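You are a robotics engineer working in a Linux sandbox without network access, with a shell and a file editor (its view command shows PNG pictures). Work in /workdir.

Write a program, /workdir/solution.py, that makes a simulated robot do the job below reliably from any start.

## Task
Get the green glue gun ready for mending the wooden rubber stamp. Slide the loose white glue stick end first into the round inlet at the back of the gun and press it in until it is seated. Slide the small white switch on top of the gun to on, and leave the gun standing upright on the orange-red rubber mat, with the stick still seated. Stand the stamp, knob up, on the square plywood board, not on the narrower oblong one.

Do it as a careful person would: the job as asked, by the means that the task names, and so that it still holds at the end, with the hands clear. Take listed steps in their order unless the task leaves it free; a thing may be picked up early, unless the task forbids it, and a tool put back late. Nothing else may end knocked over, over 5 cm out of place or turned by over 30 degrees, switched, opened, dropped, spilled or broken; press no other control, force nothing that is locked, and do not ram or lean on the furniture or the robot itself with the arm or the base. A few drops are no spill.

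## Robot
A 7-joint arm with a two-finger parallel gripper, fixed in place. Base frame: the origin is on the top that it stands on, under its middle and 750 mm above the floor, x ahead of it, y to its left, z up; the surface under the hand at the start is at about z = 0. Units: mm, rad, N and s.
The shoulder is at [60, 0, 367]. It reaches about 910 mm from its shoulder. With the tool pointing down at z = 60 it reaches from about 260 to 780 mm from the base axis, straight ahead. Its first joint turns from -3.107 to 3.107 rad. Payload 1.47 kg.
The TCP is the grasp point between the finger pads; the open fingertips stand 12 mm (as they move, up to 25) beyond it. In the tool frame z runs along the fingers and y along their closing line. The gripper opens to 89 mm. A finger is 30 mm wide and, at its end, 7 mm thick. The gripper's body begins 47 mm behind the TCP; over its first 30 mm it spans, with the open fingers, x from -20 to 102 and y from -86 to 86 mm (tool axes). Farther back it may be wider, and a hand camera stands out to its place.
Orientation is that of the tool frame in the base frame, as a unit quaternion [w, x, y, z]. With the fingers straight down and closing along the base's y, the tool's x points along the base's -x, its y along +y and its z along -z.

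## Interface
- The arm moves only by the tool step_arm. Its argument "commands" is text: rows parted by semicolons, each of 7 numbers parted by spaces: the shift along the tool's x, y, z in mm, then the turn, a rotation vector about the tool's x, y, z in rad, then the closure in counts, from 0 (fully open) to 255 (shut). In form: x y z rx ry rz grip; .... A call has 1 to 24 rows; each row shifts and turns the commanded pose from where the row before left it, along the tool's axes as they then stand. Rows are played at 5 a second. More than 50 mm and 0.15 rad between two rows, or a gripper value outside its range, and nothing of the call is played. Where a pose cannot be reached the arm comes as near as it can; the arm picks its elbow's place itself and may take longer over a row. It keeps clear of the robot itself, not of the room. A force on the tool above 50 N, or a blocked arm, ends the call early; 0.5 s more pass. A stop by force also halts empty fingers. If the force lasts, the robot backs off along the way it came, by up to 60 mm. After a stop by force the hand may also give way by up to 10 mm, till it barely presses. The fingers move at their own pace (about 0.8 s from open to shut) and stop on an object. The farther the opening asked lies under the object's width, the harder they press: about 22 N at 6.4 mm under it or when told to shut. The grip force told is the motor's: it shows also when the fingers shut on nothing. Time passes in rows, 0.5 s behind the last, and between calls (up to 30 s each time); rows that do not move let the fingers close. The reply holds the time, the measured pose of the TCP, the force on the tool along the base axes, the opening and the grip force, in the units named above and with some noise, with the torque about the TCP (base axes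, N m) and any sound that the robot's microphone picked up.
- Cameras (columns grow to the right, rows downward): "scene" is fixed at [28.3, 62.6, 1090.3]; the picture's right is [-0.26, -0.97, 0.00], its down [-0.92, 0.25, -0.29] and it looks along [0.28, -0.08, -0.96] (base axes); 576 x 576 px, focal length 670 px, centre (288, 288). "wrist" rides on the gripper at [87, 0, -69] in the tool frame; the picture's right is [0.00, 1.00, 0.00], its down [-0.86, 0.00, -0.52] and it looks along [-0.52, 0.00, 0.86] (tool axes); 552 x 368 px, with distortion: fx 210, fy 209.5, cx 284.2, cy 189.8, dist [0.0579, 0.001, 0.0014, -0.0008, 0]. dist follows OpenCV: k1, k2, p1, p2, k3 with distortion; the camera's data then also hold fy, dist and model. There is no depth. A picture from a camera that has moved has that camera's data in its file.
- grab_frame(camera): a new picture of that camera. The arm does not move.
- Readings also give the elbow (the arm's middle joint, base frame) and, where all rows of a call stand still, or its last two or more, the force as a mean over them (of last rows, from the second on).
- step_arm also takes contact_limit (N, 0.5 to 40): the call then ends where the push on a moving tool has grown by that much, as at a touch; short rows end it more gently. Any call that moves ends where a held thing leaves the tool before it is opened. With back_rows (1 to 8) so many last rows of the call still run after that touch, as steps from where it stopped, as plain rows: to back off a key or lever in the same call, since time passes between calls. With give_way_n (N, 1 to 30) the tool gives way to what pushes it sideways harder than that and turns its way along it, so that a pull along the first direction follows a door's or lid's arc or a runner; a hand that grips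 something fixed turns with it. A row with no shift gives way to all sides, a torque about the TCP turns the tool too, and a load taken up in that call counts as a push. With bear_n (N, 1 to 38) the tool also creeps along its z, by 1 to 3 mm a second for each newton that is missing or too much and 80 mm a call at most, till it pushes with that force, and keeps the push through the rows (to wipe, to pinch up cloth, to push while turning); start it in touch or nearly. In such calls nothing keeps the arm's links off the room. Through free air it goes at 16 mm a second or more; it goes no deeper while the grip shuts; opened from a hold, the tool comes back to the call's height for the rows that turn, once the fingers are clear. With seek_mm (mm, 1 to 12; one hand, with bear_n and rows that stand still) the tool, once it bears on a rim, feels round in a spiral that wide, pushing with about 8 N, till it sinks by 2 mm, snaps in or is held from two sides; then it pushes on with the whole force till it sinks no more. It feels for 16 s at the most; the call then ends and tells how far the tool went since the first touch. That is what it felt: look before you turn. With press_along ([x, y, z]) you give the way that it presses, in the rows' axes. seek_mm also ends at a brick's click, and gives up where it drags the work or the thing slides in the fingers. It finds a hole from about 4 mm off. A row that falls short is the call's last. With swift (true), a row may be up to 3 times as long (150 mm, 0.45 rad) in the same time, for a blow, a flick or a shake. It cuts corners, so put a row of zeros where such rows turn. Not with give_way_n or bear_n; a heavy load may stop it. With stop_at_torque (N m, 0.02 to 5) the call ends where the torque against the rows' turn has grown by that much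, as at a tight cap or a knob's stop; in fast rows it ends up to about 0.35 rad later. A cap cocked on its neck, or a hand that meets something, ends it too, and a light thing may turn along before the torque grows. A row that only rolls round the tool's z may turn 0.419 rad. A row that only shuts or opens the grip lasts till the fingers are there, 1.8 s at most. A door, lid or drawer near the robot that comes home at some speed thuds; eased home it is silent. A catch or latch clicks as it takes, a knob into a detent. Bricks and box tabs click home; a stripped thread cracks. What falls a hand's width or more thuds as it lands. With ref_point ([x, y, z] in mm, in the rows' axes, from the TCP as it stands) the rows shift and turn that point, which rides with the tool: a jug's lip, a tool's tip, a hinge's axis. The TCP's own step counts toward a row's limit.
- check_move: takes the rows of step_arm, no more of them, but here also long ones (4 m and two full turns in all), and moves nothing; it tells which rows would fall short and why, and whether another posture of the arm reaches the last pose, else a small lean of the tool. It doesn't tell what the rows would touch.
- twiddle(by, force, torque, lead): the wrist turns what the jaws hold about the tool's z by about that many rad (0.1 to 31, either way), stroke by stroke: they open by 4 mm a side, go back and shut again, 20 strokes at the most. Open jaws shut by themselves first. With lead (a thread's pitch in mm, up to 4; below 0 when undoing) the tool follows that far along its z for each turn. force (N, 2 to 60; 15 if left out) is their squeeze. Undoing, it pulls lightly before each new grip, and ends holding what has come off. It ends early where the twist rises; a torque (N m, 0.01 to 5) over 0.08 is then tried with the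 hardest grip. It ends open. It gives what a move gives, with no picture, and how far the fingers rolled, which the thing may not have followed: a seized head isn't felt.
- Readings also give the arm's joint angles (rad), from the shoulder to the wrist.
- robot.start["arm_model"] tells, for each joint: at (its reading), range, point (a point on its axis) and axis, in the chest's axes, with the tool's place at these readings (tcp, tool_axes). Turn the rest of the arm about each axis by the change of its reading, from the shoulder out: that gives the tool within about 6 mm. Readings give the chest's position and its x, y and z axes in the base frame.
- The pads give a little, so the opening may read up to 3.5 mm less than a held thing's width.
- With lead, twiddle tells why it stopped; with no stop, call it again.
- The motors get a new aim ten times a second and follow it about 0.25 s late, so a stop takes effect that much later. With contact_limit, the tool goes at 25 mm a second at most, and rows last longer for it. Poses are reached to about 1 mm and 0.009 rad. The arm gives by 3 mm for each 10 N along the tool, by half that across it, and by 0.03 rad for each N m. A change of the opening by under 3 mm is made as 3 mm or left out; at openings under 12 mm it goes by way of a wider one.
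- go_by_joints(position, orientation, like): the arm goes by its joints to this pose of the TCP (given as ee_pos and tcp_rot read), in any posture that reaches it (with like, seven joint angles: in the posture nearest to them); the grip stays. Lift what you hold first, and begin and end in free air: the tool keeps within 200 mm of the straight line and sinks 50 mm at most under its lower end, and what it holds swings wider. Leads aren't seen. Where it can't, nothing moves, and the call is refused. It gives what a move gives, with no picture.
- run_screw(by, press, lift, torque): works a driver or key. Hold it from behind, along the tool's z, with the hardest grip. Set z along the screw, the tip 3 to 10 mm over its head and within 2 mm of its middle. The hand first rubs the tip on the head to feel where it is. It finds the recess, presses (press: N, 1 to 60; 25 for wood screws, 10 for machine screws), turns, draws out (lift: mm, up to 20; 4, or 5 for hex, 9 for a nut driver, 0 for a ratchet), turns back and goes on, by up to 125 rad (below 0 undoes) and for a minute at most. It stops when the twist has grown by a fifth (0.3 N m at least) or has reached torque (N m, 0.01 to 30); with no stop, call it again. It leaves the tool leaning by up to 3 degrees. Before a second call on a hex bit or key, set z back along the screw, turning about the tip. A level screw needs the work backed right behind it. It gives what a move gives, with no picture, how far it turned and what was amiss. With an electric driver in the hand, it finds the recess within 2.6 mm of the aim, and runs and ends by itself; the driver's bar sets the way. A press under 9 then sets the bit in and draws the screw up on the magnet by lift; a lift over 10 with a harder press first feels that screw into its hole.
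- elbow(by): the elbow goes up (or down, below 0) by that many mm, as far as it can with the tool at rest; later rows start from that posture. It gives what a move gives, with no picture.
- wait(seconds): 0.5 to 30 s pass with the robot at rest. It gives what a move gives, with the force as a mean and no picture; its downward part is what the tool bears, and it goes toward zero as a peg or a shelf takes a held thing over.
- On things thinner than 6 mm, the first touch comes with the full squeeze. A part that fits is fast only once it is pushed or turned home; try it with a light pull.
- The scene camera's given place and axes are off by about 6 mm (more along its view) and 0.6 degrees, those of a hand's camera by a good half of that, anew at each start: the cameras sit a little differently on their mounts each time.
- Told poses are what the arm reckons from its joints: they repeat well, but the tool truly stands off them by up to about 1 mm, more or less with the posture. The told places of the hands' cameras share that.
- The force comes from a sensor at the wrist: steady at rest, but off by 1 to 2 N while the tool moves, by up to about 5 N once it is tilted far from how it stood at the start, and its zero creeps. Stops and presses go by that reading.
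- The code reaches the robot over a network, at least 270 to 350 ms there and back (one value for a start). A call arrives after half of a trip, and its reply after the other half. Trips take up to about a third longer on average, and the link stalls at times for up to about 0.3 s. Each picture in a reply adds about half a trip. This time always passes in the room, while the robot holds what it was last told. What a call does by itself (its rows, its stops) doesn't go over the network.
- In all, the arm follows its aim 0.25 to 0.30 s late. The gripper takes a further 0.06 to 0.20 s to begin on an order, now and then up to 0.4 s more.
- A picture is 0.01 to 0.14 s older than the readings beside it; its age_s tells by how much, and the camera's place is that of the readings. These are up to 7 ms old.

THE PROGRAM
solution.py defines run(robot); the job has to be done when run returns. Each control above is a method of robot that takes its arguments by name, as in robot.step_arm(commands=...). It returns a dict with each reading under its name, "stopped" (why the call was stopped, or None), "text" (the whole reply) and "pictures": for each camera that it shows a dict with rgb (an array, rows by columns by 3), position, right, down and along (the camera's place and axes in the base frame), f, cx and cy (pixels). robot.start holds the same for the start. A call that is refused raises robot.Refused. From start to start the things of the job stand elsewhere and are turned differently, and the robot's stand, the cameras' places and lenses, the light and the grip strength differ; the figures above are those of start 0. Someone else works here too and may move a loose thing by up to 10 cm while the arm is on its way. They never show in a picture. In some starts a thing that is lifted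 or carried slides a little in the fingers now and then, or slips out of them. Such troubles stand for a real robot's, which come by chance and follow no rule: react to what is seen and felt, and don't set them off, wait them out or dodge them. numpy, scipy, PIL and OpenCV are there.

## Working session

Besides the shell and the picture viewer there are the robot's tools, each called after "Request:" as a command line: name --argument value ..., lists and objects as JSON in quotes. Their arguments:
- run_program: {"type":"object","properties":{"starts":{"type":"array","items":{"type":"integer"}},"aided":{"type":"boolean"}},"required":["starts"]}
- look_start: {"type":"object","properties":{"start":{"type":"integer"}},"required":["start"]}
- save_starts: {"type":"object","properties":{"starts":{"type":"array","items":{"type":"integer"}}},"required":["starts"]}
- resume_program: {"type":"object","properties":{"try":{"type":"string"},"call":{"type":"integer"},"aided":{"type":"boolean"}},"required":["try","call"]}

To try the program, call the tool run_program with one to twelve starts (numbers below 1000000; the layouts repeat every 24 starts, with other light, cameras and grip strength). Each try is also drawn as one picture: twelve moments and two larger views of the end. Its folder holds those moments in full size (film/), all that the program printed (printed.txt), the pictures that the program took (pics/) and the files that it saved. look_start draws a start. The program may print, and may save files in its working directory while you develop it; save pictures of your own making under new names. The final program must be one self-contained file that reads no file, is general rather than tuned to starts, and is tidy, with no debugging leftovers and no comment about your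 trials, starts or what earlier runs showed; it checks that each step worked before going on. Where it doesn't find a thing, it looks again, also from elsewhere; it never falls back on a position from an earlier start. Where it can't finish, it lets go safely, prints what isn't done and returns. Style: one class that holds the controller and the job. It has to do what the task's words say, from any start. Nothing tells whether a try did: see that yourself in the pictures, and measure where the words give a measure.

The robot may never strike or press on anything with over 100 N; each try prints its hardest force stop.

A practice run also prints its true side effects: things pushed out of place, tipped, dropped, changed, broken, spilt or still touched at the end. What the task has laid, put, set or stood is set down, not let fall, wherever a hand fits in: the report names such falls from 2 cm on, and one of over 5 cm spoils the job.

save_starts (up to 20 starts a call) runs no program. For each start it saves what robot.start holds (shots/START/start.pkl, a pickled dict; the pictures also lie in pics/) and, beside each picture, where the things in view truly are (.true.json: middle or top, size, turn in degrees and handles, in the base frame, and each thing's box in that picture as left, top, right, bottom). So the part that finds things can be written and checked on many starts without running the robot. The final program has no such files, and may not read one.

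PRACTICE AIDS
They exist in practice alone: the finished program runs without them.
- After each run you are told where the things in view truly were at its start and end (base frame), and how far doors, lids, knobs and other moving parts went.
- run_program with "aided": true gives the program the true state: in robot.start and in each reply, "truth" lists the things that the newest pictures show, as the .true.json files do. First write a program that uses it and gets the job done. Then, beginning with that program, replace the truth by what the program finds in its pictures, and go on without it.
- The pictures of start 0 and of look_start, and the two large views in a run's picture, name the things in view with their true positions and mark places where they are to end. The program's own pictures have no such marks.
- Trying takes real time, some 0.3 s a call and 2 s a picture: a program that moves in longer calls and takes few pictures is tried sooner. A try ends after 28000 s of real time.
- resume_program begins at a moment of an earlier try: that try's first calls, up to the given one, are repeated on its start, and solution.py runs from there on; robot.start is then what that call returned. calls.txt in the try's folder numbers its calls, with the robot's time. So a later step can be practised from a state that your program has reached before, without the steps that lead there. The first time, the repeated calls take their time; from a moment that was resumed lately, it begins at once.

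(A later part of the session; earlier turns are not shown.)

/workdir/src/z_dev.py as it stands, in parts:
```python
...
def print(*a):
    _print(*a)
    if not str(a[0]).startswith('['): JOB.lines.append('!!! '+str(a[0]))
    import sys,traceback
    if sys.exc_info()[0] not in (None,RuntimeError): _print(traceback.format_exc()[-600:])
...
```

Request:
run_program --starts '[30000,30121,30242,30363,30484,30605,30726,30847,30968,31089,31210,31331]'

```text
start 30000: the program ran to its end; ended at 318 s after 220 calls; force stops 0; side effects: none; picture: runs/054_start30000/film.png
truly, at the start (base frame, mm): hot melt stick middle [318.0, 78.0, 5.0], turned -135.0 degrees; glue gun inlet top [472.0, -164.0, 95.0], turned 120.0 degrees; glue gun switch middle [507.0, -173.0, 117.0], slid to 0.0 (shut 0.0, open 9.0); rubber stamp middle [154.0, 327.0, 38.0], turned 56.0 degrees; plywood coaster blank middle [479.0, 204.0, 3.0], turned 72.0 degrees; glue gun middle [454.0, -159.0, 56.0], turned 165.0 degrees; iron rest top [187.0, -189.0, 6.0], turned 43.0 degrees; glue drip tile middle [503.0, 8.0, 3.0], turned 49.0 degrees; dryer switch middle [647.0, 53.0, 58.0], slid to 0.0 (shut 0.0, open 9.0)
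truly, at the end (base frame, mm): hot melt stick middle [259.0, -238.0, 100.0], turned 57.0 degrees; glue gun inlet top [216.0, -212.0, 101.0], turned -69.0 degrees; glue gun switch middle [239.0, -226.0, 123.0], slid to 9.0 (shut 0.0, open 9.0); rubber stamp middle [480.0, 205.0, 43.0], turned 8.0 degrees; plywood coaster blank middle [479.0, 204.0, 3.0], turned 72.0 degrees; glue gun middle [200.0, -202.0, 62.0], turned 147.0 degrees; silicone iron rest middle [187.0, -189.0, 3.0], turned 43.0 degrees
truly, parts that move: glue gun switch slides from 0 (shut) to 9 (open) mm: 0 at the start, 0 to 9 on the way, 9 at the end; dryer switch slides from 0 (shut) to 9 (open) mm: 0 at the start, 0 to 0 on the way, 0 at the end; glue pump slides from 0 (shut) to 13 (open) mm: -0 at the start, -0 to -0 on the way, -0 at the end; glue gun trigger slides from 0 (shut) to 13 (open) mm: -0 at the start, -0 to -0 on the way, -0 at the end
The job is done.

start 30121: the program ran to its end; ended at 320 s after 234 calls; force stops 0; side effects: none; picture: runs/054_start30121/film.png
truly, at the start (base frame, mm): hot melt stick middle [220.0, 280.0, 5.0], turned -90.0 degrees; glue gun inlet top [420.0, 196.0, 95.0], turned -26.0 degrees; glue gun switch middle [455.0, 185.0, 117.0], slid to 0.0 (shut 0.0, open 9.0); rubber stamp middle [84.0, 427.0, 38.0], turned -9.0 degrees; plywood coaster blank middle [256.0, 376.0, 3.0], turned -151.0 degrees; glue gun middle [402.0, 201.0, 56.0], turned 162.0 degrees; iron rest top [350.0, -36.0, 6.0], turned -152.0 degrees; flat paste brush middle [224.0, 600.0, 87.0], turned 90.0 degrees; glue pump middle [306.0, 730.0, 166.0], slid to -0.0 (shut 0.0, open 13.0)
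truly, at the end (base frame, mm): hot melt stick middle [397.0, -84.0, 100.0], turned -136.0 degrees; glue gun inlet top [363.0, -48.0, 101.0], turned -42.0 degrees; glue gun switch middle [381.0, -67.0, 123.0], slid to 9.0 (shut 0.0, open 9.0); rubber stamp middle [256.0, 376.0, 43.0], turned -33.0 degrees; plywood coaster blank middle [256.0, 376.0, 3.0], turned -151.0 degrees; glue gun middle [349.0, -34.0, 62.0], turned 134.0 degrees; silicone iron rest middle [350.0, -36.0, 3.0], turned -152.0 degrees
truly, parts that move: glue gun switch slides from 0 (shut) to 9 (open) mm: 0 at the start, 0 to 9 on the way, 9 at the end; glue pump slides from 0 (shut) to 13 (open) mm: -0 at the start, -0 to -0 on the way, -0 at the end; dryer switch slides from 0 (shut) to 9 (open) mm: 0 at the start, 0 to 0 on the way, 0 at the end; glue gun trigger slides from 0 (shut) to 13 (open) mm: -0 at the start, -0 to -0 on the way, -0 at the end
Setback: the fingers have missed the stick.
The job is done.

start 30242: the program ran to its end; ended at 685 s after 488 calls; force stops 0; side effects: none; picture: runs/054_start30242/film.png
truly, at the start (base frame, mm): hot melt stick middle [283.0, 42.0, 5.0], turned -135.0 degrees; glue gun inlet top [391.0, -129.0, 95.0], turned 22.0 degrees; glue gun switch middle [425.0, -116.0, 117.0], slid to 0.0 (shut 0.0, open 9.0); rubber stamp middle [219.0, 246.0, 38.0], turned 1.0 degrees; plywood coaster blank middle [422.0, 149.0, 3.0], turned -93.0 degrees; glue gun middle [374.0, -137.0, 56.0], turned -159.0 degrees; iron rest top [112.0, -226.0, 6.0], turned 143.0 degrees; glue gun trigger middle [384.0, -132.0, 56.0], slid to -0.0 (shut 0.0, open 13.0); flat paste brush middle [512.0, 266.0, 87.0], turned 45.0 degrees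; dryer switch middle [612.0, 18.0, 58.0], slid to 0.0 (shut 0.0, open 9.0); glue drip tile middle [468.0, -27.0, 3.0], turned 49.0 degrees; glue pump middle [662.0, 299.0, 166.0], slid to -0.0 (shut 0.0, open 13.0)
truly, at the end (base frame, mm): hot melt stick middle [171.0, -186.0, 100.0], turned 122.0 degrees; glue gun inlet top [129.0, -214.0, 101.0], turned -15.0 degrees; glue gun switch middle [152.0, -199.0, 123.0], slid to 9.0 (shut 0.0, open 9.0); rubber stamp middle [421.0, 149.0, 43.0], turned -40.0 degrees; plywood coaster blank middle [422.0, 149.0, 3.0], turned -93.0 degrees; glue gun middle [114.0, -225.0, 62.0], turned -147.0 degrees; iron rest top [112.0, -226.0, 6.0], turned 143.0 degrees; glue gun trigger middle [123.0, -218.0, 62.0], slid to -0.0 (shut 0.0, open 13.0); silicone iron rest middle [112.0, -226.0, 3.0], turned 143.0 degrees
truly, parts that move: glue gun switch slides from 0 (shut) to 9 (open) mm: 0 at the start, 0 to 9 on the way, 9 at the end; glue gun trigger slides from 0 (shut) to 13 (open) mm: -0 at the start, -0 to -0 on the way, -0 at the end; dryer switch slides from 0 (shut) to 9 (open) mm: 0 at the start, 0 to 0 on the way, 0 at the end; glue pump slides from 0 (shut) to 13 (open) mm: -0 at the start, -0 to -0 on the way, -0 at the end
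Setback: the stamp has slipped out of the fingers.
Setback: the stamp has slipped out of the fingers.
Setback: the stamp is not to be found.
Setback: the stamp is not to be found.
Setback: the stamp is not to be found.
The job is done.

start 30363: the program ran to its end; ended at 286 s after 213 calls; force stops 0; side effects: none; picture: runs/054_start30363/film.png
truly, at the start (base frame, mm): hot melt stick middle [280.0, -220.0, 5.0], turned 180.0 degrees; glue gun inlet top [150.0, -378.0, 95.0], turned 63.0 degrees; glue gun switch middle [118.0, -360.0, 117.0], slid to 0.0 (shut 0.0, open 9.0); rubber stamp middle [502.0, -142.0, 38.0], turned -26.0 degrees; plywood coaster blank middle [420.0, -252.0, 3.0], turned 52.0 degrees; glue gun middle [166.0, -387.0, 56.0], turned -29.0 degrees; iron rest top [-4.0, -220.0, 6.0], turned 98.0 degrees
truly, at the end (base frame, mm): hot melt stick middle [-64.0, -246.0, 100.0], turned 113.0 degrees; glue gun inlet top [-18.0, -228.0, 101.0], turned -103.0 degrees; glue gun switch middle [-43.0, -238.0, 123.0], slid to 9.0 (shut 0.0, open 9.0); rubber stamp middle [420.0, -252.0, 43.0], turned -43.0 degrees; plywood coaster blank middle [420.0, -252.0, 3.0], turned 52.0 degrees; glue gun middle [0.0, -220.0, 62.0], turned 23.0 degrees; silicone iron rest middle [-4.0, -220.0, 3.0], turned 98.0 degrees
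truly, parts that move: glue gun switch slides from 0 (shut) to 9 (open) mm: 0 at the start, 0 to 9 on the way, 9 at the end; glue gun trigger slides from 0 (shut) to 13 (open) mm: -0 at the start, -0 to -0 on the way, -0 at the end; dryer switch slides from 0 (shut) to 9 (open) mm: 0 at the start, 0 to 0 on the way, 0 at the end
The job is done.

start 30484: the program ran to its end; ended at 320 s after 237 calls; force stops 0; side effects: none; picture: runs/054_start30484/film.png
truly, at the start (base frame, mm): hot melt stick middle [318.0, 78.0, 5.0], turned -135.0 degrees; glue gun inlet top [431.0, -173.0, 95.0], turned -166.0 degrees; glue gun switch middle [397.0, -185.0, 117.0], slid to 0.0 (shut 0.0, open 9.0); rubber stamp middle [194.0, 148.0, 38.0], turned -145.0 degrees; plywood coaster blank middle [198.0, 325.0, 3.0], turned 9.0 degrees; glue gun middle [448.0, -166.0, 56.0], turned 19.0 degrees; iron rest top [156.0, -227.0, 6.0], turned 123.0 degrees; glue gun trigger middle [438.0, -170.0, 56.0], slid to -0.0 (shut 0.0, open 13.0); glue drip tile middle [503.0, 8.0, 3.0], turned 49.0 degrees; dryer switch middle [647.0, 53.0, 58.0], slid to 0.0 (shut 0.0, open 9.0); craft dryer middle [665.0, 71.0, 27.0], turned 45.0 degrees
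truly, at the end (base frame, mm): hot melt stick middle [226.0, -204.0, 100.0], turned 97.0 degrees; glue gun inlet top [176.0, -212.0, 101.0], turned 5.0 degrees; glue gun switch middle [203.0, -208.0, 123.0], slid to 9.0 (shut 0.0, open 9.0); rubber stamp middle [197.0, 323.0, 43.0], turned -125.0 degrees; plywood coaster blank middle [198.0, 325.0, 3.0], turned 9.0 degrees; glue gun middle [158.0, -215.0, 62.0], turned -172.0 degrees; iron rest top [156.0, -227.0, 6.0], turned 122.0 degrees; silicone iron rest middle [156.0, -227.0, 3.0], turned 122.0 degrees
truly, parts that move: glue gun switch slides from 0 (shut) to 9 (open) mm: 0 at the start, 0 to 9 on the way, 9 at the end; glue gun trigger slides from 0 (shut) to 13 (open) mm: -0 at the start, -0 to -0 on the way, -0 at the end; dryer switch slides from 0 (shut) to 9 (open) mm: 0 at the start, 0 to 0 on the way, 0 at the end
The job is done.

start 30605: the program ran to its end; ended at 381 s after 288 calls; force stops 0; side effects: none; picture: runs/054_start30605/film.png
truly, at the start (base frame, mm): hot melt stick middle [177.0, -205.0, 5.0], turned -135.0 degrees; glue gun inlet top [242.0, -386.0, 95.0], turned 137.0 degrees; glue gun switch middle [215.0, -411.0, 117.0], slid to 0.0 (shut 0.0, open 9.0); rubber stamp middle [235.0, 20.0, 38.0], turned 129.0 degrees; plywood coaster blank middle [268.0, -81.0, 3.0], turned -146.0 degrees; glue gun middle [256.0, -373.0, 56.0], turned 42.0 degrees; iron rest top [54.0, -330.0, 6.0], turned -22.0 degrees; silicone iron rest middle [54.0, -330.0, 3.0], turned -22.0 degrees
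truly, at the end (base frame, mm): hot melt stick middle [35.0, -395.0, 100.0], turned -19.0 degrees; glue gun inlet top [52.0, -348.0, 101.0], turned -68.0 degrees; glue gun switch middle [42.0, -373.0, 123.0], slid to 9.0 (shut 0.0, open 9.0); rubber stamp middle [273.0, -84.0, 43.0], turned 101.0 degrees; plywood coaster blank middle [268.0, -81.0, 3.0], turned -146.0 degrees; glue gun middle [58.0, -330.0, 62.0], turned 70.0 degrees; silicone iron rest middle [54.0, -330.0, 3.0], turned -22.0 degrees
truly, parts that move: glue gun switch slides from 0 (shut) to 9 (open) mm: 0 at the start, 0 to 9 on the way, 9 at the end; dryer switch slides from 0 (shut) to 9 (open) mm: 0 at the start, 0 to 0 on the way, 0 at the end; glue pump slides from 0 (shut) to 13 (open) mm: -0 at the start, -0 to -0 on the way, -0 at the end; glue gun trigger slides from 0 (shut) to 13 (open) mm: -0 at the start, -0 to -0 on the way, -0 at the end
The job is done.

start 30726: the program ran to its end; ended at 321 s after 219 calls; force stops 0; side effects: none; picture: runs/054_start30726/film.png
truly, at the start (base frame, mm): hot melt stick middle [177.0, -205.0, 5.0], turned -135.0 degrees; glue gun inlet top [276.0, -434.0, 95.0], turned -137.0 degrees; glue gun switch middle [251.0, -461.0, 117.0], slid to 0.0 (shut 0.0, open 9.0); rubber stamp middle [318.0, 31.0, 38.0], turned 95.0 degrees; plywood coaster blank middle [488.0, -96.0, 3.0], turned -81.0 degrees; glue gun middle [288.0, -420.0, 56.0], turned 47.0 degrees; iron rest top [-12.0, -470.0, 6.0], turned -18.0 degrees; dryer switch middle [506.0, -230.0, 58.0], slid to 0.0 (shut 0.0, open 9.0)
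truly, at the end (base frame, mm): hot melt stick middle [-8.0, -538.0, 100.0], turned -178.0 degrees; glue gun inlet top [-8.0, -488.0, 101.0], turned 131.0 degrees; glue gun switch middle [-8.0, -515.0, 123.0], slid to 9.0 (shut 0.0, open 9.0); rubber stamp middle [490.0, -95.0, 43.0], turned 74.0 degrees; plywood coaster blank middle [488.0, -96.0, 3.0], turned -81.0 degrees; glue gun middle [-9.0, -469.0, 62.0], turned 91.0 degrees; silicone iron rest middle [-12.0, -470.0, 3.0], turned -18.0 degrees
truly, parts that move: glue gun switch slides from 0 (shut) to 9 (open) mm: 0 at the start, 0 to 9 on the way, 9 at the end; dryer switch slides from 0 (shut) to 9 (open) mm: 0 at the start, 0 to 0 on the way, 0 at the end; glue pump slides from 0 (shut) to 13 (open) mm: -0 at the start, -0 to -0 on the way, -0 at the end; shavings drawer slides from 0 (shut) to 50 (open) mm: 0 at the start, 0 to 0 on the way, 0 at the end; glue gun trigger slides from 0 (shut) to 13 (open) mm: -0 at the start, -0 to -0 on the way, -0 at the end
The job is done.

start 30847: the program ran to its end; ended at 303 s after 221 calls; force stops 0; side effects: none; picture: runs/054_start30847/film.png
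truly, at the start (base frame, mm): hot melt stick middle [270.0, -120.0, 5.0], turned -90.0 degrees; glue gun inlet top [539.0, -252.0, 95.0], turned 163.0 degrees; glue gun switch middle [504.0, -243.0, 117.0], slid to 0.0 (shut 0.0, open 9.0); rubber stamp middle [338.0, 15.0, 38.0], turned 111.0 degrees; plywood coaster blank middle [200.0, 24.0, 3.0], turned -118.0 degrees; glue gun middle [557.0, -257.0, 56.0], turned -15.0 degrees; iron rest top [235.0, -368.0, 6.0], turned -171.0 degrees
truly, at the end (base frame, mm): hot melt stick middle [265.0, -429.0, 100.0], turned 22.0 degrees; glue gun inlet top [244.0, -383.0, 101.0], turned -21.0 degrees; glue gun switch middle [255.0, -408.0, 123.0], slid to 9.0 (shut 0.0, open 9.0); rubber stamp middle [202.0, 26.0, 43.0], turned 118.0 degrees; plywood coaster blank middle [200.0, 24.0, 3.0], turned -118.0 degrees; glue gun middle [237.0, -366.0, 62.0], turned 113.0 degrees; iron rest top [235.0, -368.0, 6.0], turned -171.0 degrees; silicone iron rest middle [235.0, -368.0, 3.0], turned -171.0 degrees
truly, parts that move: glue gun switch slides from 0 (shut) to 9 (open) mm: 0 at the start, 0 to 9 on the way, 9 at the end; glue gun trigger slides from 0 (shut) to 13 (open) mm: -0 at the start, -0 to -0 on the way, -0 at the end; dryer switch slides from 0 (shut) to 9 (open) mm: 0 at the start, 0 to 0 on the way, 0 at the end; glue pump slides from 0 (shut) to 13 (open) mm: -0 at the start, -0 to -0 on the way, -0 at the end
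The job is done.

start 30968: the program ran to its end; ended at 316 s after 213 calls; force stops 0; side effects: none; picture: runs/054_start30968/film.png
truly, at the start (base frame, mm): hot melt stick middle [177.0, -205.0, 5.0], turned -135.0 degrees; glue gun inlet top [237.0, -491.0, 95.0], turned 143.0 degrees; glue gun switch middle [259.0, -519.0, 117.0], slid to 0.0 (shut 0.0, open 9.0); rubber stamp middle [269.0, -231.0, 38.0], turned -133.0 degrees; plywood coaster blank middle [279.0, -36.0, 3.0], turned -90.0 degrees; glue gun middle [224.0, -477.0, 56.0], turned 129.0 degrees; iron rest top [-6.0, -362.0, 6.0], turned 176.0 degrees; silicone iron rest middle [-6.0, -362.0, 3.0], turned 176.0 degrees
truly, at the end (base frame, mm): hot melt stick middle [-3.0, -432.0, 100.0], turned -176.0 degrees; glue gun inlet top [-5.0, -381.0, 101.0], turned -84.0 degrees; glue gun switch middle [-4.0, -408.0, 123.0], slid to 9.0 (shut 0.0, open 9.0); rubber stamp middle [280.0, -35.0, 43.0], turned -94.0 degrees; plywood coaster blank middle [279.0, -36.0, 3.0], turned -90.0 degrees; glue gun middle [-6.0, -362.0, 62.0], turned 92.0 degrees; iron rest top [-6.0, -362.0, 6.0], turned 176.0 degrees; silicone iron rest middle [-6.0, -362.0, 3.0], turned 176.0 degrees
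truly, parts that move: glue gun switch slides from 0 (shut) to 9 (open) mm: 0 at the start, 0 to 9 on the way, 9 at the end; dryer switch slides from 0 (shut) to 9 (open) mm: 0 at the start, 0 to 0 on the way, 0 at the end; glue pump slides from 0 (shut) to 13 (open) mm: -0 at the start, -0 to -0 on the way, -0 at the end; glue gun trigger slides from 0 (shut) to 13 (open) mm: -0 at the start, -0 to -0 on the way, -0 at the end
The job is done.

start 31089: the program ran to its end; ended at 368 s after 261 calls; force stops 0; side effects: none; picture: runs/054_start31089/film.png
truly, at the start (base frame, mm): hot melt stick middle [270.0, -120.0, 5.0], turned -90.0 degrees; glue gun inlet top [409.0, -214.0, 95.0], turned -20.0 degrees; glue gun switch middle [444.0, -224.0, 117.0], slid to 0.0 (shut 0.0, open 9.0); rubber stamp middle [74.0, -223.0, 38.0], turned 151.0 degrees; plywood coaster blank middle [258.0, -8.0, 3.0], turned 12.0 degrees; glue gun middle [391.0, -209.0, 56.0], turned 163.0 degrees; iron rest top [332.0, -414.0, 6.0], turned 63.0 degrees; glue drip tile middle [450.0, -38.0, 3.0], turned 94.0 degrees; dryer switch middle [520.0, 95.0, 58.0], slid to 0.0 (shut 0.0, open 9.0)
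truly, at the end (base frame, mm): hot melt stick middle [400.0, -438.0, 100.0], turned 69.0 degrees; glue gun inlet top [353.0, -420.0, 101.0], turned 8.0 degrees; glue gun switch middle [378.0, -429.0, 123.0], slid to 9.0 (shut 0.0, open 9.0); rubber stamp middle [258.0, -8.0, 43.0], turned -119.0 degrees; plywood coaster blank middle [258.0, -8.0, 3.0], turned 12.0 degrees; glue gun middle [335.0, -414.0, 62.0], turned 160.0 degrees; silicone iron rest middle [332.0, -414.0, 3.0], turned 63.0 degrees
truly, parts that move: glue gun switch slides from 0 (shut) to 9 (open) mm: 0 at the start, 0 to 9 on the way, 9 at the end; dryer switch slides from 0 (shut) to 9 (open) mm: 0 at the start, 0 to 0 on the way, 0 at the end; glue gun trigger slides from 0 (shut) to 13 (open) mm: -0 at the start, -0 to -0 on the way, -0 at the end; glue pump slides from 0 (shut) to 13 (open) mm: -0 at the start, -0 to -0 on the way, -0 at the end
Setback: the fingers have missed the stick.
Setback: the stamp has slipped out of the fingers.
The job is done.

start 31210: the program ran to its end; ended at 438 s after 316 calls; force stops 0; side effects: none; picture: runs/054_start31210/film.png
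truly, at the start (base frame, mm): hot melt stick middle [318.0, 78.0, 5.0], turned -135.0 degrees; glue gun inlet top [429.0, -96.0, 95.0], turned -76.0 degrees; glue gun switch middle [442.0, -130.0, 117.0], slid to 0.0 (shut 0.0, open 9.0); rubber stamp middle [187.0, 323.0, 38.0], turned 84.0 degrees; plywood coaster blank middle [436.0, 97.0, 3.0], turned 51.0 degrees; glue gun middle [422.0, -78.0, 56.0], turned 111.0 degrees; iron rest top [232.0, -204.0, 6.0], turned -134.0 degrees
truly, at the end (base frame, mm): hot melt stick middle [280.0, -248.0, 100.0], turned -134.0 degrees; glue gun inlet top [245.0, -213.0, 101.0], turned -39.0 degrees; glue gun switch middle [264.0, -232.0, 123.0], slid to 9.0 (shut 0.0, open 9.0); rubber stamp middle [436.0, 97.0, 43.0], turned 30.0 degrees; plywood coaster blank middle [436.0, 97.0, 3.0], turned 51.0 degrees; glue gun middle [230.0, -200.0, 62.0], turned 137.0 degrees; silicone iron rest middle [232.0, -204.0, 3.0], turned -134.0 degrees
truly, parts that move: glue gun switch slides from 0 (shut) to 9 (open) mm: 0 at the start, 0 to 9 on the way, 9 at the end; dryer switch slides from 0 (shut) to 9 (open) mm: 0 at the start, 0 to 0 on the way, 0 at the end; glue gun trigger slides from 0 (shut) to 13 (open) mm: -0 at the start, -0 to -0 on the way, -0 at the end
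Setback: the gun has slid in the fingers.
Setback: the gun has slid in the fingers.
The job is done.

start 31331: the program ran to its end; ended at 287 s after 203 calls; force stops 0; side effects: none; picture: runs/054_start31331/film.png
truly, at the start (base frame, mm): hot melt stick middle [220.0, 280.0, 5.0], turned -90.0 degrees; glue gun inlet top [472.0, 189.0, 95.0], turned -175.0 degrees; glue gun switch middle [499.0, 166.0, 117.0], slid to 0.0 (shut 0.0, open 9.0); rubber stamp middle [232.0, 386.0, 38.0], turned -101.0 degrees; plywood coaster blank middle [72.0, 338.0, 3.0], turned -147.0 degrees; glue gun middle [458.0, 202.0, 56.0], turned 138.0 degrees; iron rest top [456.0, -41.0, 6.0], turned 55.0 degrees; flat paste brush middle [224.0, 600.0, 87.0], turned 90.0 degrees; brush pot middle [250.0, 600.0, 40.0], turned 90.0 degrees; glue pump middle [306.0, 730.0, 166.0], slid to -0.0 (shut 0.0, open 13.0)
truly, at the end (base frame, mm): hot melt stick middle [512.0, -78.0, 100.0], turned -124.0 degrees; glue gun inlet top [471.0, -49.0, 101.0], turned -160.0 degrees; glue gun switch middle [493.0, -65.0, 123.0], slid to 9.0 (shut 0.0, open 9.0); rubber stamp middle [70.0, 338.0, 43.0], turned -80.0 degrees; plywood coaster blank middle [72.0, 338.0, 3.0], turned -147.0 degrees; glue gun middle [455.0, -38.0, 62.0], turned 145.0 degrees; silicone iron rest middle [456.0, -41.0, 3.0], turned 55.0 degrees
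truly, parts that move: glue gun switch slides from 0 (shut) to 9 (open) mm: 0 at the start, 0 to 9 on the way, 9 at the end; glue pump slides from 0 (shut) to 13 (open) mm: -0 at the start, -0 to -0 on the way, -0 at the end; dryer switch slides from 0 (shut) to 9 (open) mm: 0 at the start, 0 to 0 on the way, 0 at the end; glue gun trigger slides from 0 (shut) to 13 (open) mm: -0 at the start, -0 to -0 on the way, -0 at the end
The job is done.
```

```bash
cd /workdir && cmp solution.py tmp/solution_v4.py && echo same && wc -l solution.py && python3 -c "import ast;ast.parse(open('solution.py').read());print('ok')" && grep -n "open(\|pickle\|imwrite\|truth" solution.py; ls runs | tail -30
```

```text
same
1239 solution.py
ok
051_start133
051_start140
051_start143
052_start132
052_start140
052_start143
053_start20004
053_start20125
053_start20246
053_start20367
053_start20488
053_start20609
053_start20730
053_start20851
053_start20972
053_start21093
053_start21214
053_start21335
054_start30000
054_start30121
054_start30242
054_start30363
054_start30484
054_start30605
054_start30726
054_start30847
054_start30968
054_start31089
054_start31210
054_start31331
```

```bash
cd /workdir && cat runs/054_start30242/printed.txt; echo ------; cat runs/054_start30605/printed.txt; ls runs/054_start30242 runs/054_start30242/pics | head -150
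```

```text
Setback: the stamp has slipped out of the fingers.
Setback: the stamp has slipped out of the fingers.
Setback: the stamp is not to be found.
Setback: the stamp is not to be found.
Setback: the stamp is not to be found.
The job is done.
------
The job is done.
runs/054_start30242:
calls.txt
film
film.png
pics
printed.txt
solution.py

runs/054_start30242/pics:
000_scene.json
000_scene.png
000_wrist.json
000_wrist.png
006_wrist.json
006_wrist.png
007_scene.json
007_scene.png
010_wrist.json
010_wrist.png
014_wrist.json
014_wrist.png
017_wrist.json
017_wrist.png
021_wrist.json
021_wrist.png
024_wrist.json
024_wrist.png
025_scene.json
025_scene.png
031_wrist.json
031_wrist.png
035_wrist.json
035_wrist.png
038_wrist.json
038_wrist.png
046_wrist.json
046_wrist.png
052_wrist.json
052_wrist.png
057_wrist.json
057_wrist.png
061_wrist.json
061_wrist.png
063_wrist.json
063_wrist.png
072_wrist.json
072_wrist.png
075_wrist.json
075_wrist.png
083_wrist.json
083_wrist.png
098_wrist.json
098_wrist.png
114_wrist.json
114_wrist.png
118_wrist.json
118_wrist.png
121_wrist.json
121_wrist.png
124_wrist.json
124_wrist.png
130_wrist.json
130_wrist.png
135_wrist.json
135_wrist.png
138_wrist.json
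138_wrist.png
140_wrist.json
140_wrist.png
142_wrist.json
142_wrist.png
145_wrist.json
145_wrist.png
147_wrist.json
147_wrist.png
149_wrist.json
149_wrist.png
151_wrist.json
151_wrist.png
154_wrist.json
154_wrist.png
156_wrist.json
156_wrist.png
158_wrist.json
158_wrist.png
160_wrist.json
160_wrist.png
162_wrist.json
162_wrist.png
165_wrist.json
165_wrist.png
166_wrist.json
166_wrist.png
176_wrist.json
176_wrist.png
179_wrist.json
179_wrist.png
187_wrist.json
187_wrist.png
191_wrist.json
191_wrist.png
194_wrist.json
194_wrist.png
199_wrist.json
199_wrist.png
215_wrist.json
215_wrist.png
223_wrist.json
223_wrist.png
226_wrist.json
226_wrist.png
229_wrist.json
229_wrist.png
235_wrist.json
235_wrist.png
248_wrist.json
248_wrist.png
255_wrist.json
255_wrist.png
258_wrist.json
258_wrist.png
262_wrist.json
262_wrist.png
267_wrist.json
267_wrist.png
282_wrist.json
282_wrist.png
291_wrist.json
291_wrist.png
298_wrist.json
298_wrist.png
301_wrist.json
301_wrist.png
305_wrist.json
305_wrist.png
310_wrist.json
310_wrist.png
311_scene.json
311_scene.png
314_wrist.json
314_wrist.png
317_wrist.json
317_wrist.png
320_wrist.json
320_wrist.png
323_wrist.json
323_wrist.png
326_wrist.json
326_wrist.png
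327_scene.json
```

```bash
cd /workdir && ls runs/054_start30242/pics | grep png | tail -75 | tr '\n' ' '; echo; cut -c1-150 runs/054_start30242/calls.txt | sed -n '225,520p' | grep -v step_arm | head -150
```

```text
258_wrist.png 262_wrist.png 267_wrist.png 282_wrist.png 291_wrist.png 298_wrist.png 301_wrist.png 305_wrist.png 310_wrist.png 311_scene.png 314_wrist.png 317_wrist.png 320_wrist.png 323_wrist.png 326_wrist.png 327_scene.png 334_wrist.png 337_wrist.png 340_wrist.png 346_wrist.png 347_scene.png 350_wrist.png 353_wrist.png 356_wrist.png 359_wrist.png 362_wrist.png 363_scene.png 369_wrist.png 376_wrist.png 380_wrist.png 383_wrist.png 388_wrist.png 389_scene.png 392_wrist.png 395_wrist.png 398_wrist.png 401_wrist.png 404_wrist.png 405_scene.png 410_wrist.png 411_scene.png 414_wrist.png 417_wrist.png 420_wrist.png 423_wrist.png 426_wrist.png 427_scene.png 433_wrist.png 440_wrist.png 443_wrist.png 446_wrist.png 452_wrist.png 453_scene.png 456_wrist.png 459_wrist.png 462_wrist.png 465_wrist.png 468_wrist.png 469_scene.png 476_wrist.png 479_wrist.png 482_wrist.png 487_wrist.png 488_scene.png 491_wrist.png 494_wrist.png 497_wrist.png 500_wrist.png 503_wrist.png 504_scene.png 510_wrist.png 517_wrist.png 520_wrist.png 523_wrist.png 528_wrist.png 
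226 328.1 s grab_frame
227 331.2 s check_move
229 333.1 s check_move
231 335.9 s grab_frame
235 342.5 s check_move
245 357.8 s grab_frame
251 366.8 s check_move
253 369.5 s grab_frame
254 370.0 s check_move
256 373.4 s go_by_joints
258 375.3 s check_move
260 378.4 s grab_frame
261 379.0 s check_move
263 383.1 s grab_frame
264 383.7 s check_move
266 386.4 s grab_frame
268 391.2 s check_move
270 394.6 s go_by_joints
271 395.0 s grab_frame
272 395.6 s grab_frame
273 396.2 s check_move
275 398.9 s grab_frame
276 399.5 s check_move
278 401.9 s grab_frame
279 402.5 s check_move
281 405.1 s grab_frame
282 405.6 s check_move
284 408.2 s grab_frame
285 408.8 s check_move
287 411.9 s grab_frame
288 412.4 s grab_frame
289 416.0 s check_move
291 420.1 s go_by_joints
293 422.4 s check_move
295 425.5 s grab_frame
296 426.1 s check_move
298 429.9 s grab_frame
299 430.5 s check_move
301 433.2 s grab_frame
303 438.2 s check_move
305 441.5 s go_by_joints
306 441.9 s grab_frame
307 442.5 s grab_frame
308 443.0 s check_move
310 445.8 s grab_frame
311 446.4 s check_move
313 448.8 s grab_frame
314 449.4 s check_move
316 452.0 s grab_frame
317 452.5 s check_move
319 455.1 s grab_frame
320 455.6 s check_move
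322 458.1 s grab_frame
323 458.6 s grab_frame
324 462.1 s check_move
326 465.2 s go_by_joints
327 465.6 s check_move
329 471.0 s grab_frame
330 471.5 s check_move
332 475.8 s go_by_joints
334 477.4 s check_move
336 480.5 s grab_frame
337 481.1 s check_move
339 485.1 s grab_frame
340 485.7 s check_move
342 488.5 s grab_frame
344 492.7 s check_move
346 496.1 s go_by_joints
347 496.5 s grab_frame
348 497.1 s grab_frame
349 497.7 s check_move
351 501.0 s grab_frame
352 501.6 s check_move
354 504.0 s grab_frame
355 504.6 s check_move
357 507.2 s grab_frame
358 507.8 s check_move
360 511.1 s grab_frame
361 511.7 s check_move
363 514.1 s grab_frame
364 514.7 s grab_frame
366 519.1 s check_move
368 522.2 s go_by_joints
369 522.6 s grab_frame
370 523.2 s grab_frame
371 523.8 s check_move
373 527.4 s grab_frame
374 528.0 s check_move
376 531.3 s grab_frame
377 531.9 s check_move
379 535.2 s grab_frame
380 535.8 s check_move
382 538.0 s grab_frame
383 538.6 s check_move
385 541.2 s grab_frame
386 541.7 s grab_frame
387 545.1 s check_move
389 547.8 s go_by_joints
390 548.1 s check_move
392 552.2 s grab_frame
393 552.9 s check_move
395 556.9 s go_by_joints
397 558.5 s check_move
399 561.6 s grab_frame
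400 562.1 s check_move
402 566.0 s grab_frame
403 566.5 s check_move
405 569.4 s grab_frame
407 573.8 s check_move
409 577.2 s go_by_joints
410 577.5 s grab_frame
411 578.1 s grab_frame
412 578.7 s check_move
414 581.1 s grab_frame
415 581.7 s check_move
417 584.0 s grab_frame
418 584.5 s check_move
420 587.0 s grab_frame
421 587.5 s check_move
423 590.0 s grab_frame
424 590.6 s check_move
426 593.0 s grab_frame
427 593.5 s grab_frame
428 596.9 s check_move
430 601.0 s go_by_joints
432 602.5 s check_move
434 605.7 s grab_frame
435 606.2 s check_move
437 610.1 s grab_frame
438 610.8 s check_move
440 613.6 s grab_frame
442 618.2 s check_move
444 621.5 s go_by_joints
445 621.8 s grab_frame
446 622.5 s grab_frame
447 623.0 s check_move
449 626.3 s grab_frame
450 626.9 s check_move
452 630.0 s grab_frame
453 630.6 s check_move
455 633.2 s grab_frame
456 633.8 s check_move
458 636.2 s grab_frame
459 636.8 s check_move
461 639.2 s grab_frame
462 639.8 s grab_frame
463 643.4 s check_move
465 646.7 s go_by_joints
466 647.0 s check_move
468 652.4 s grab_frame
```

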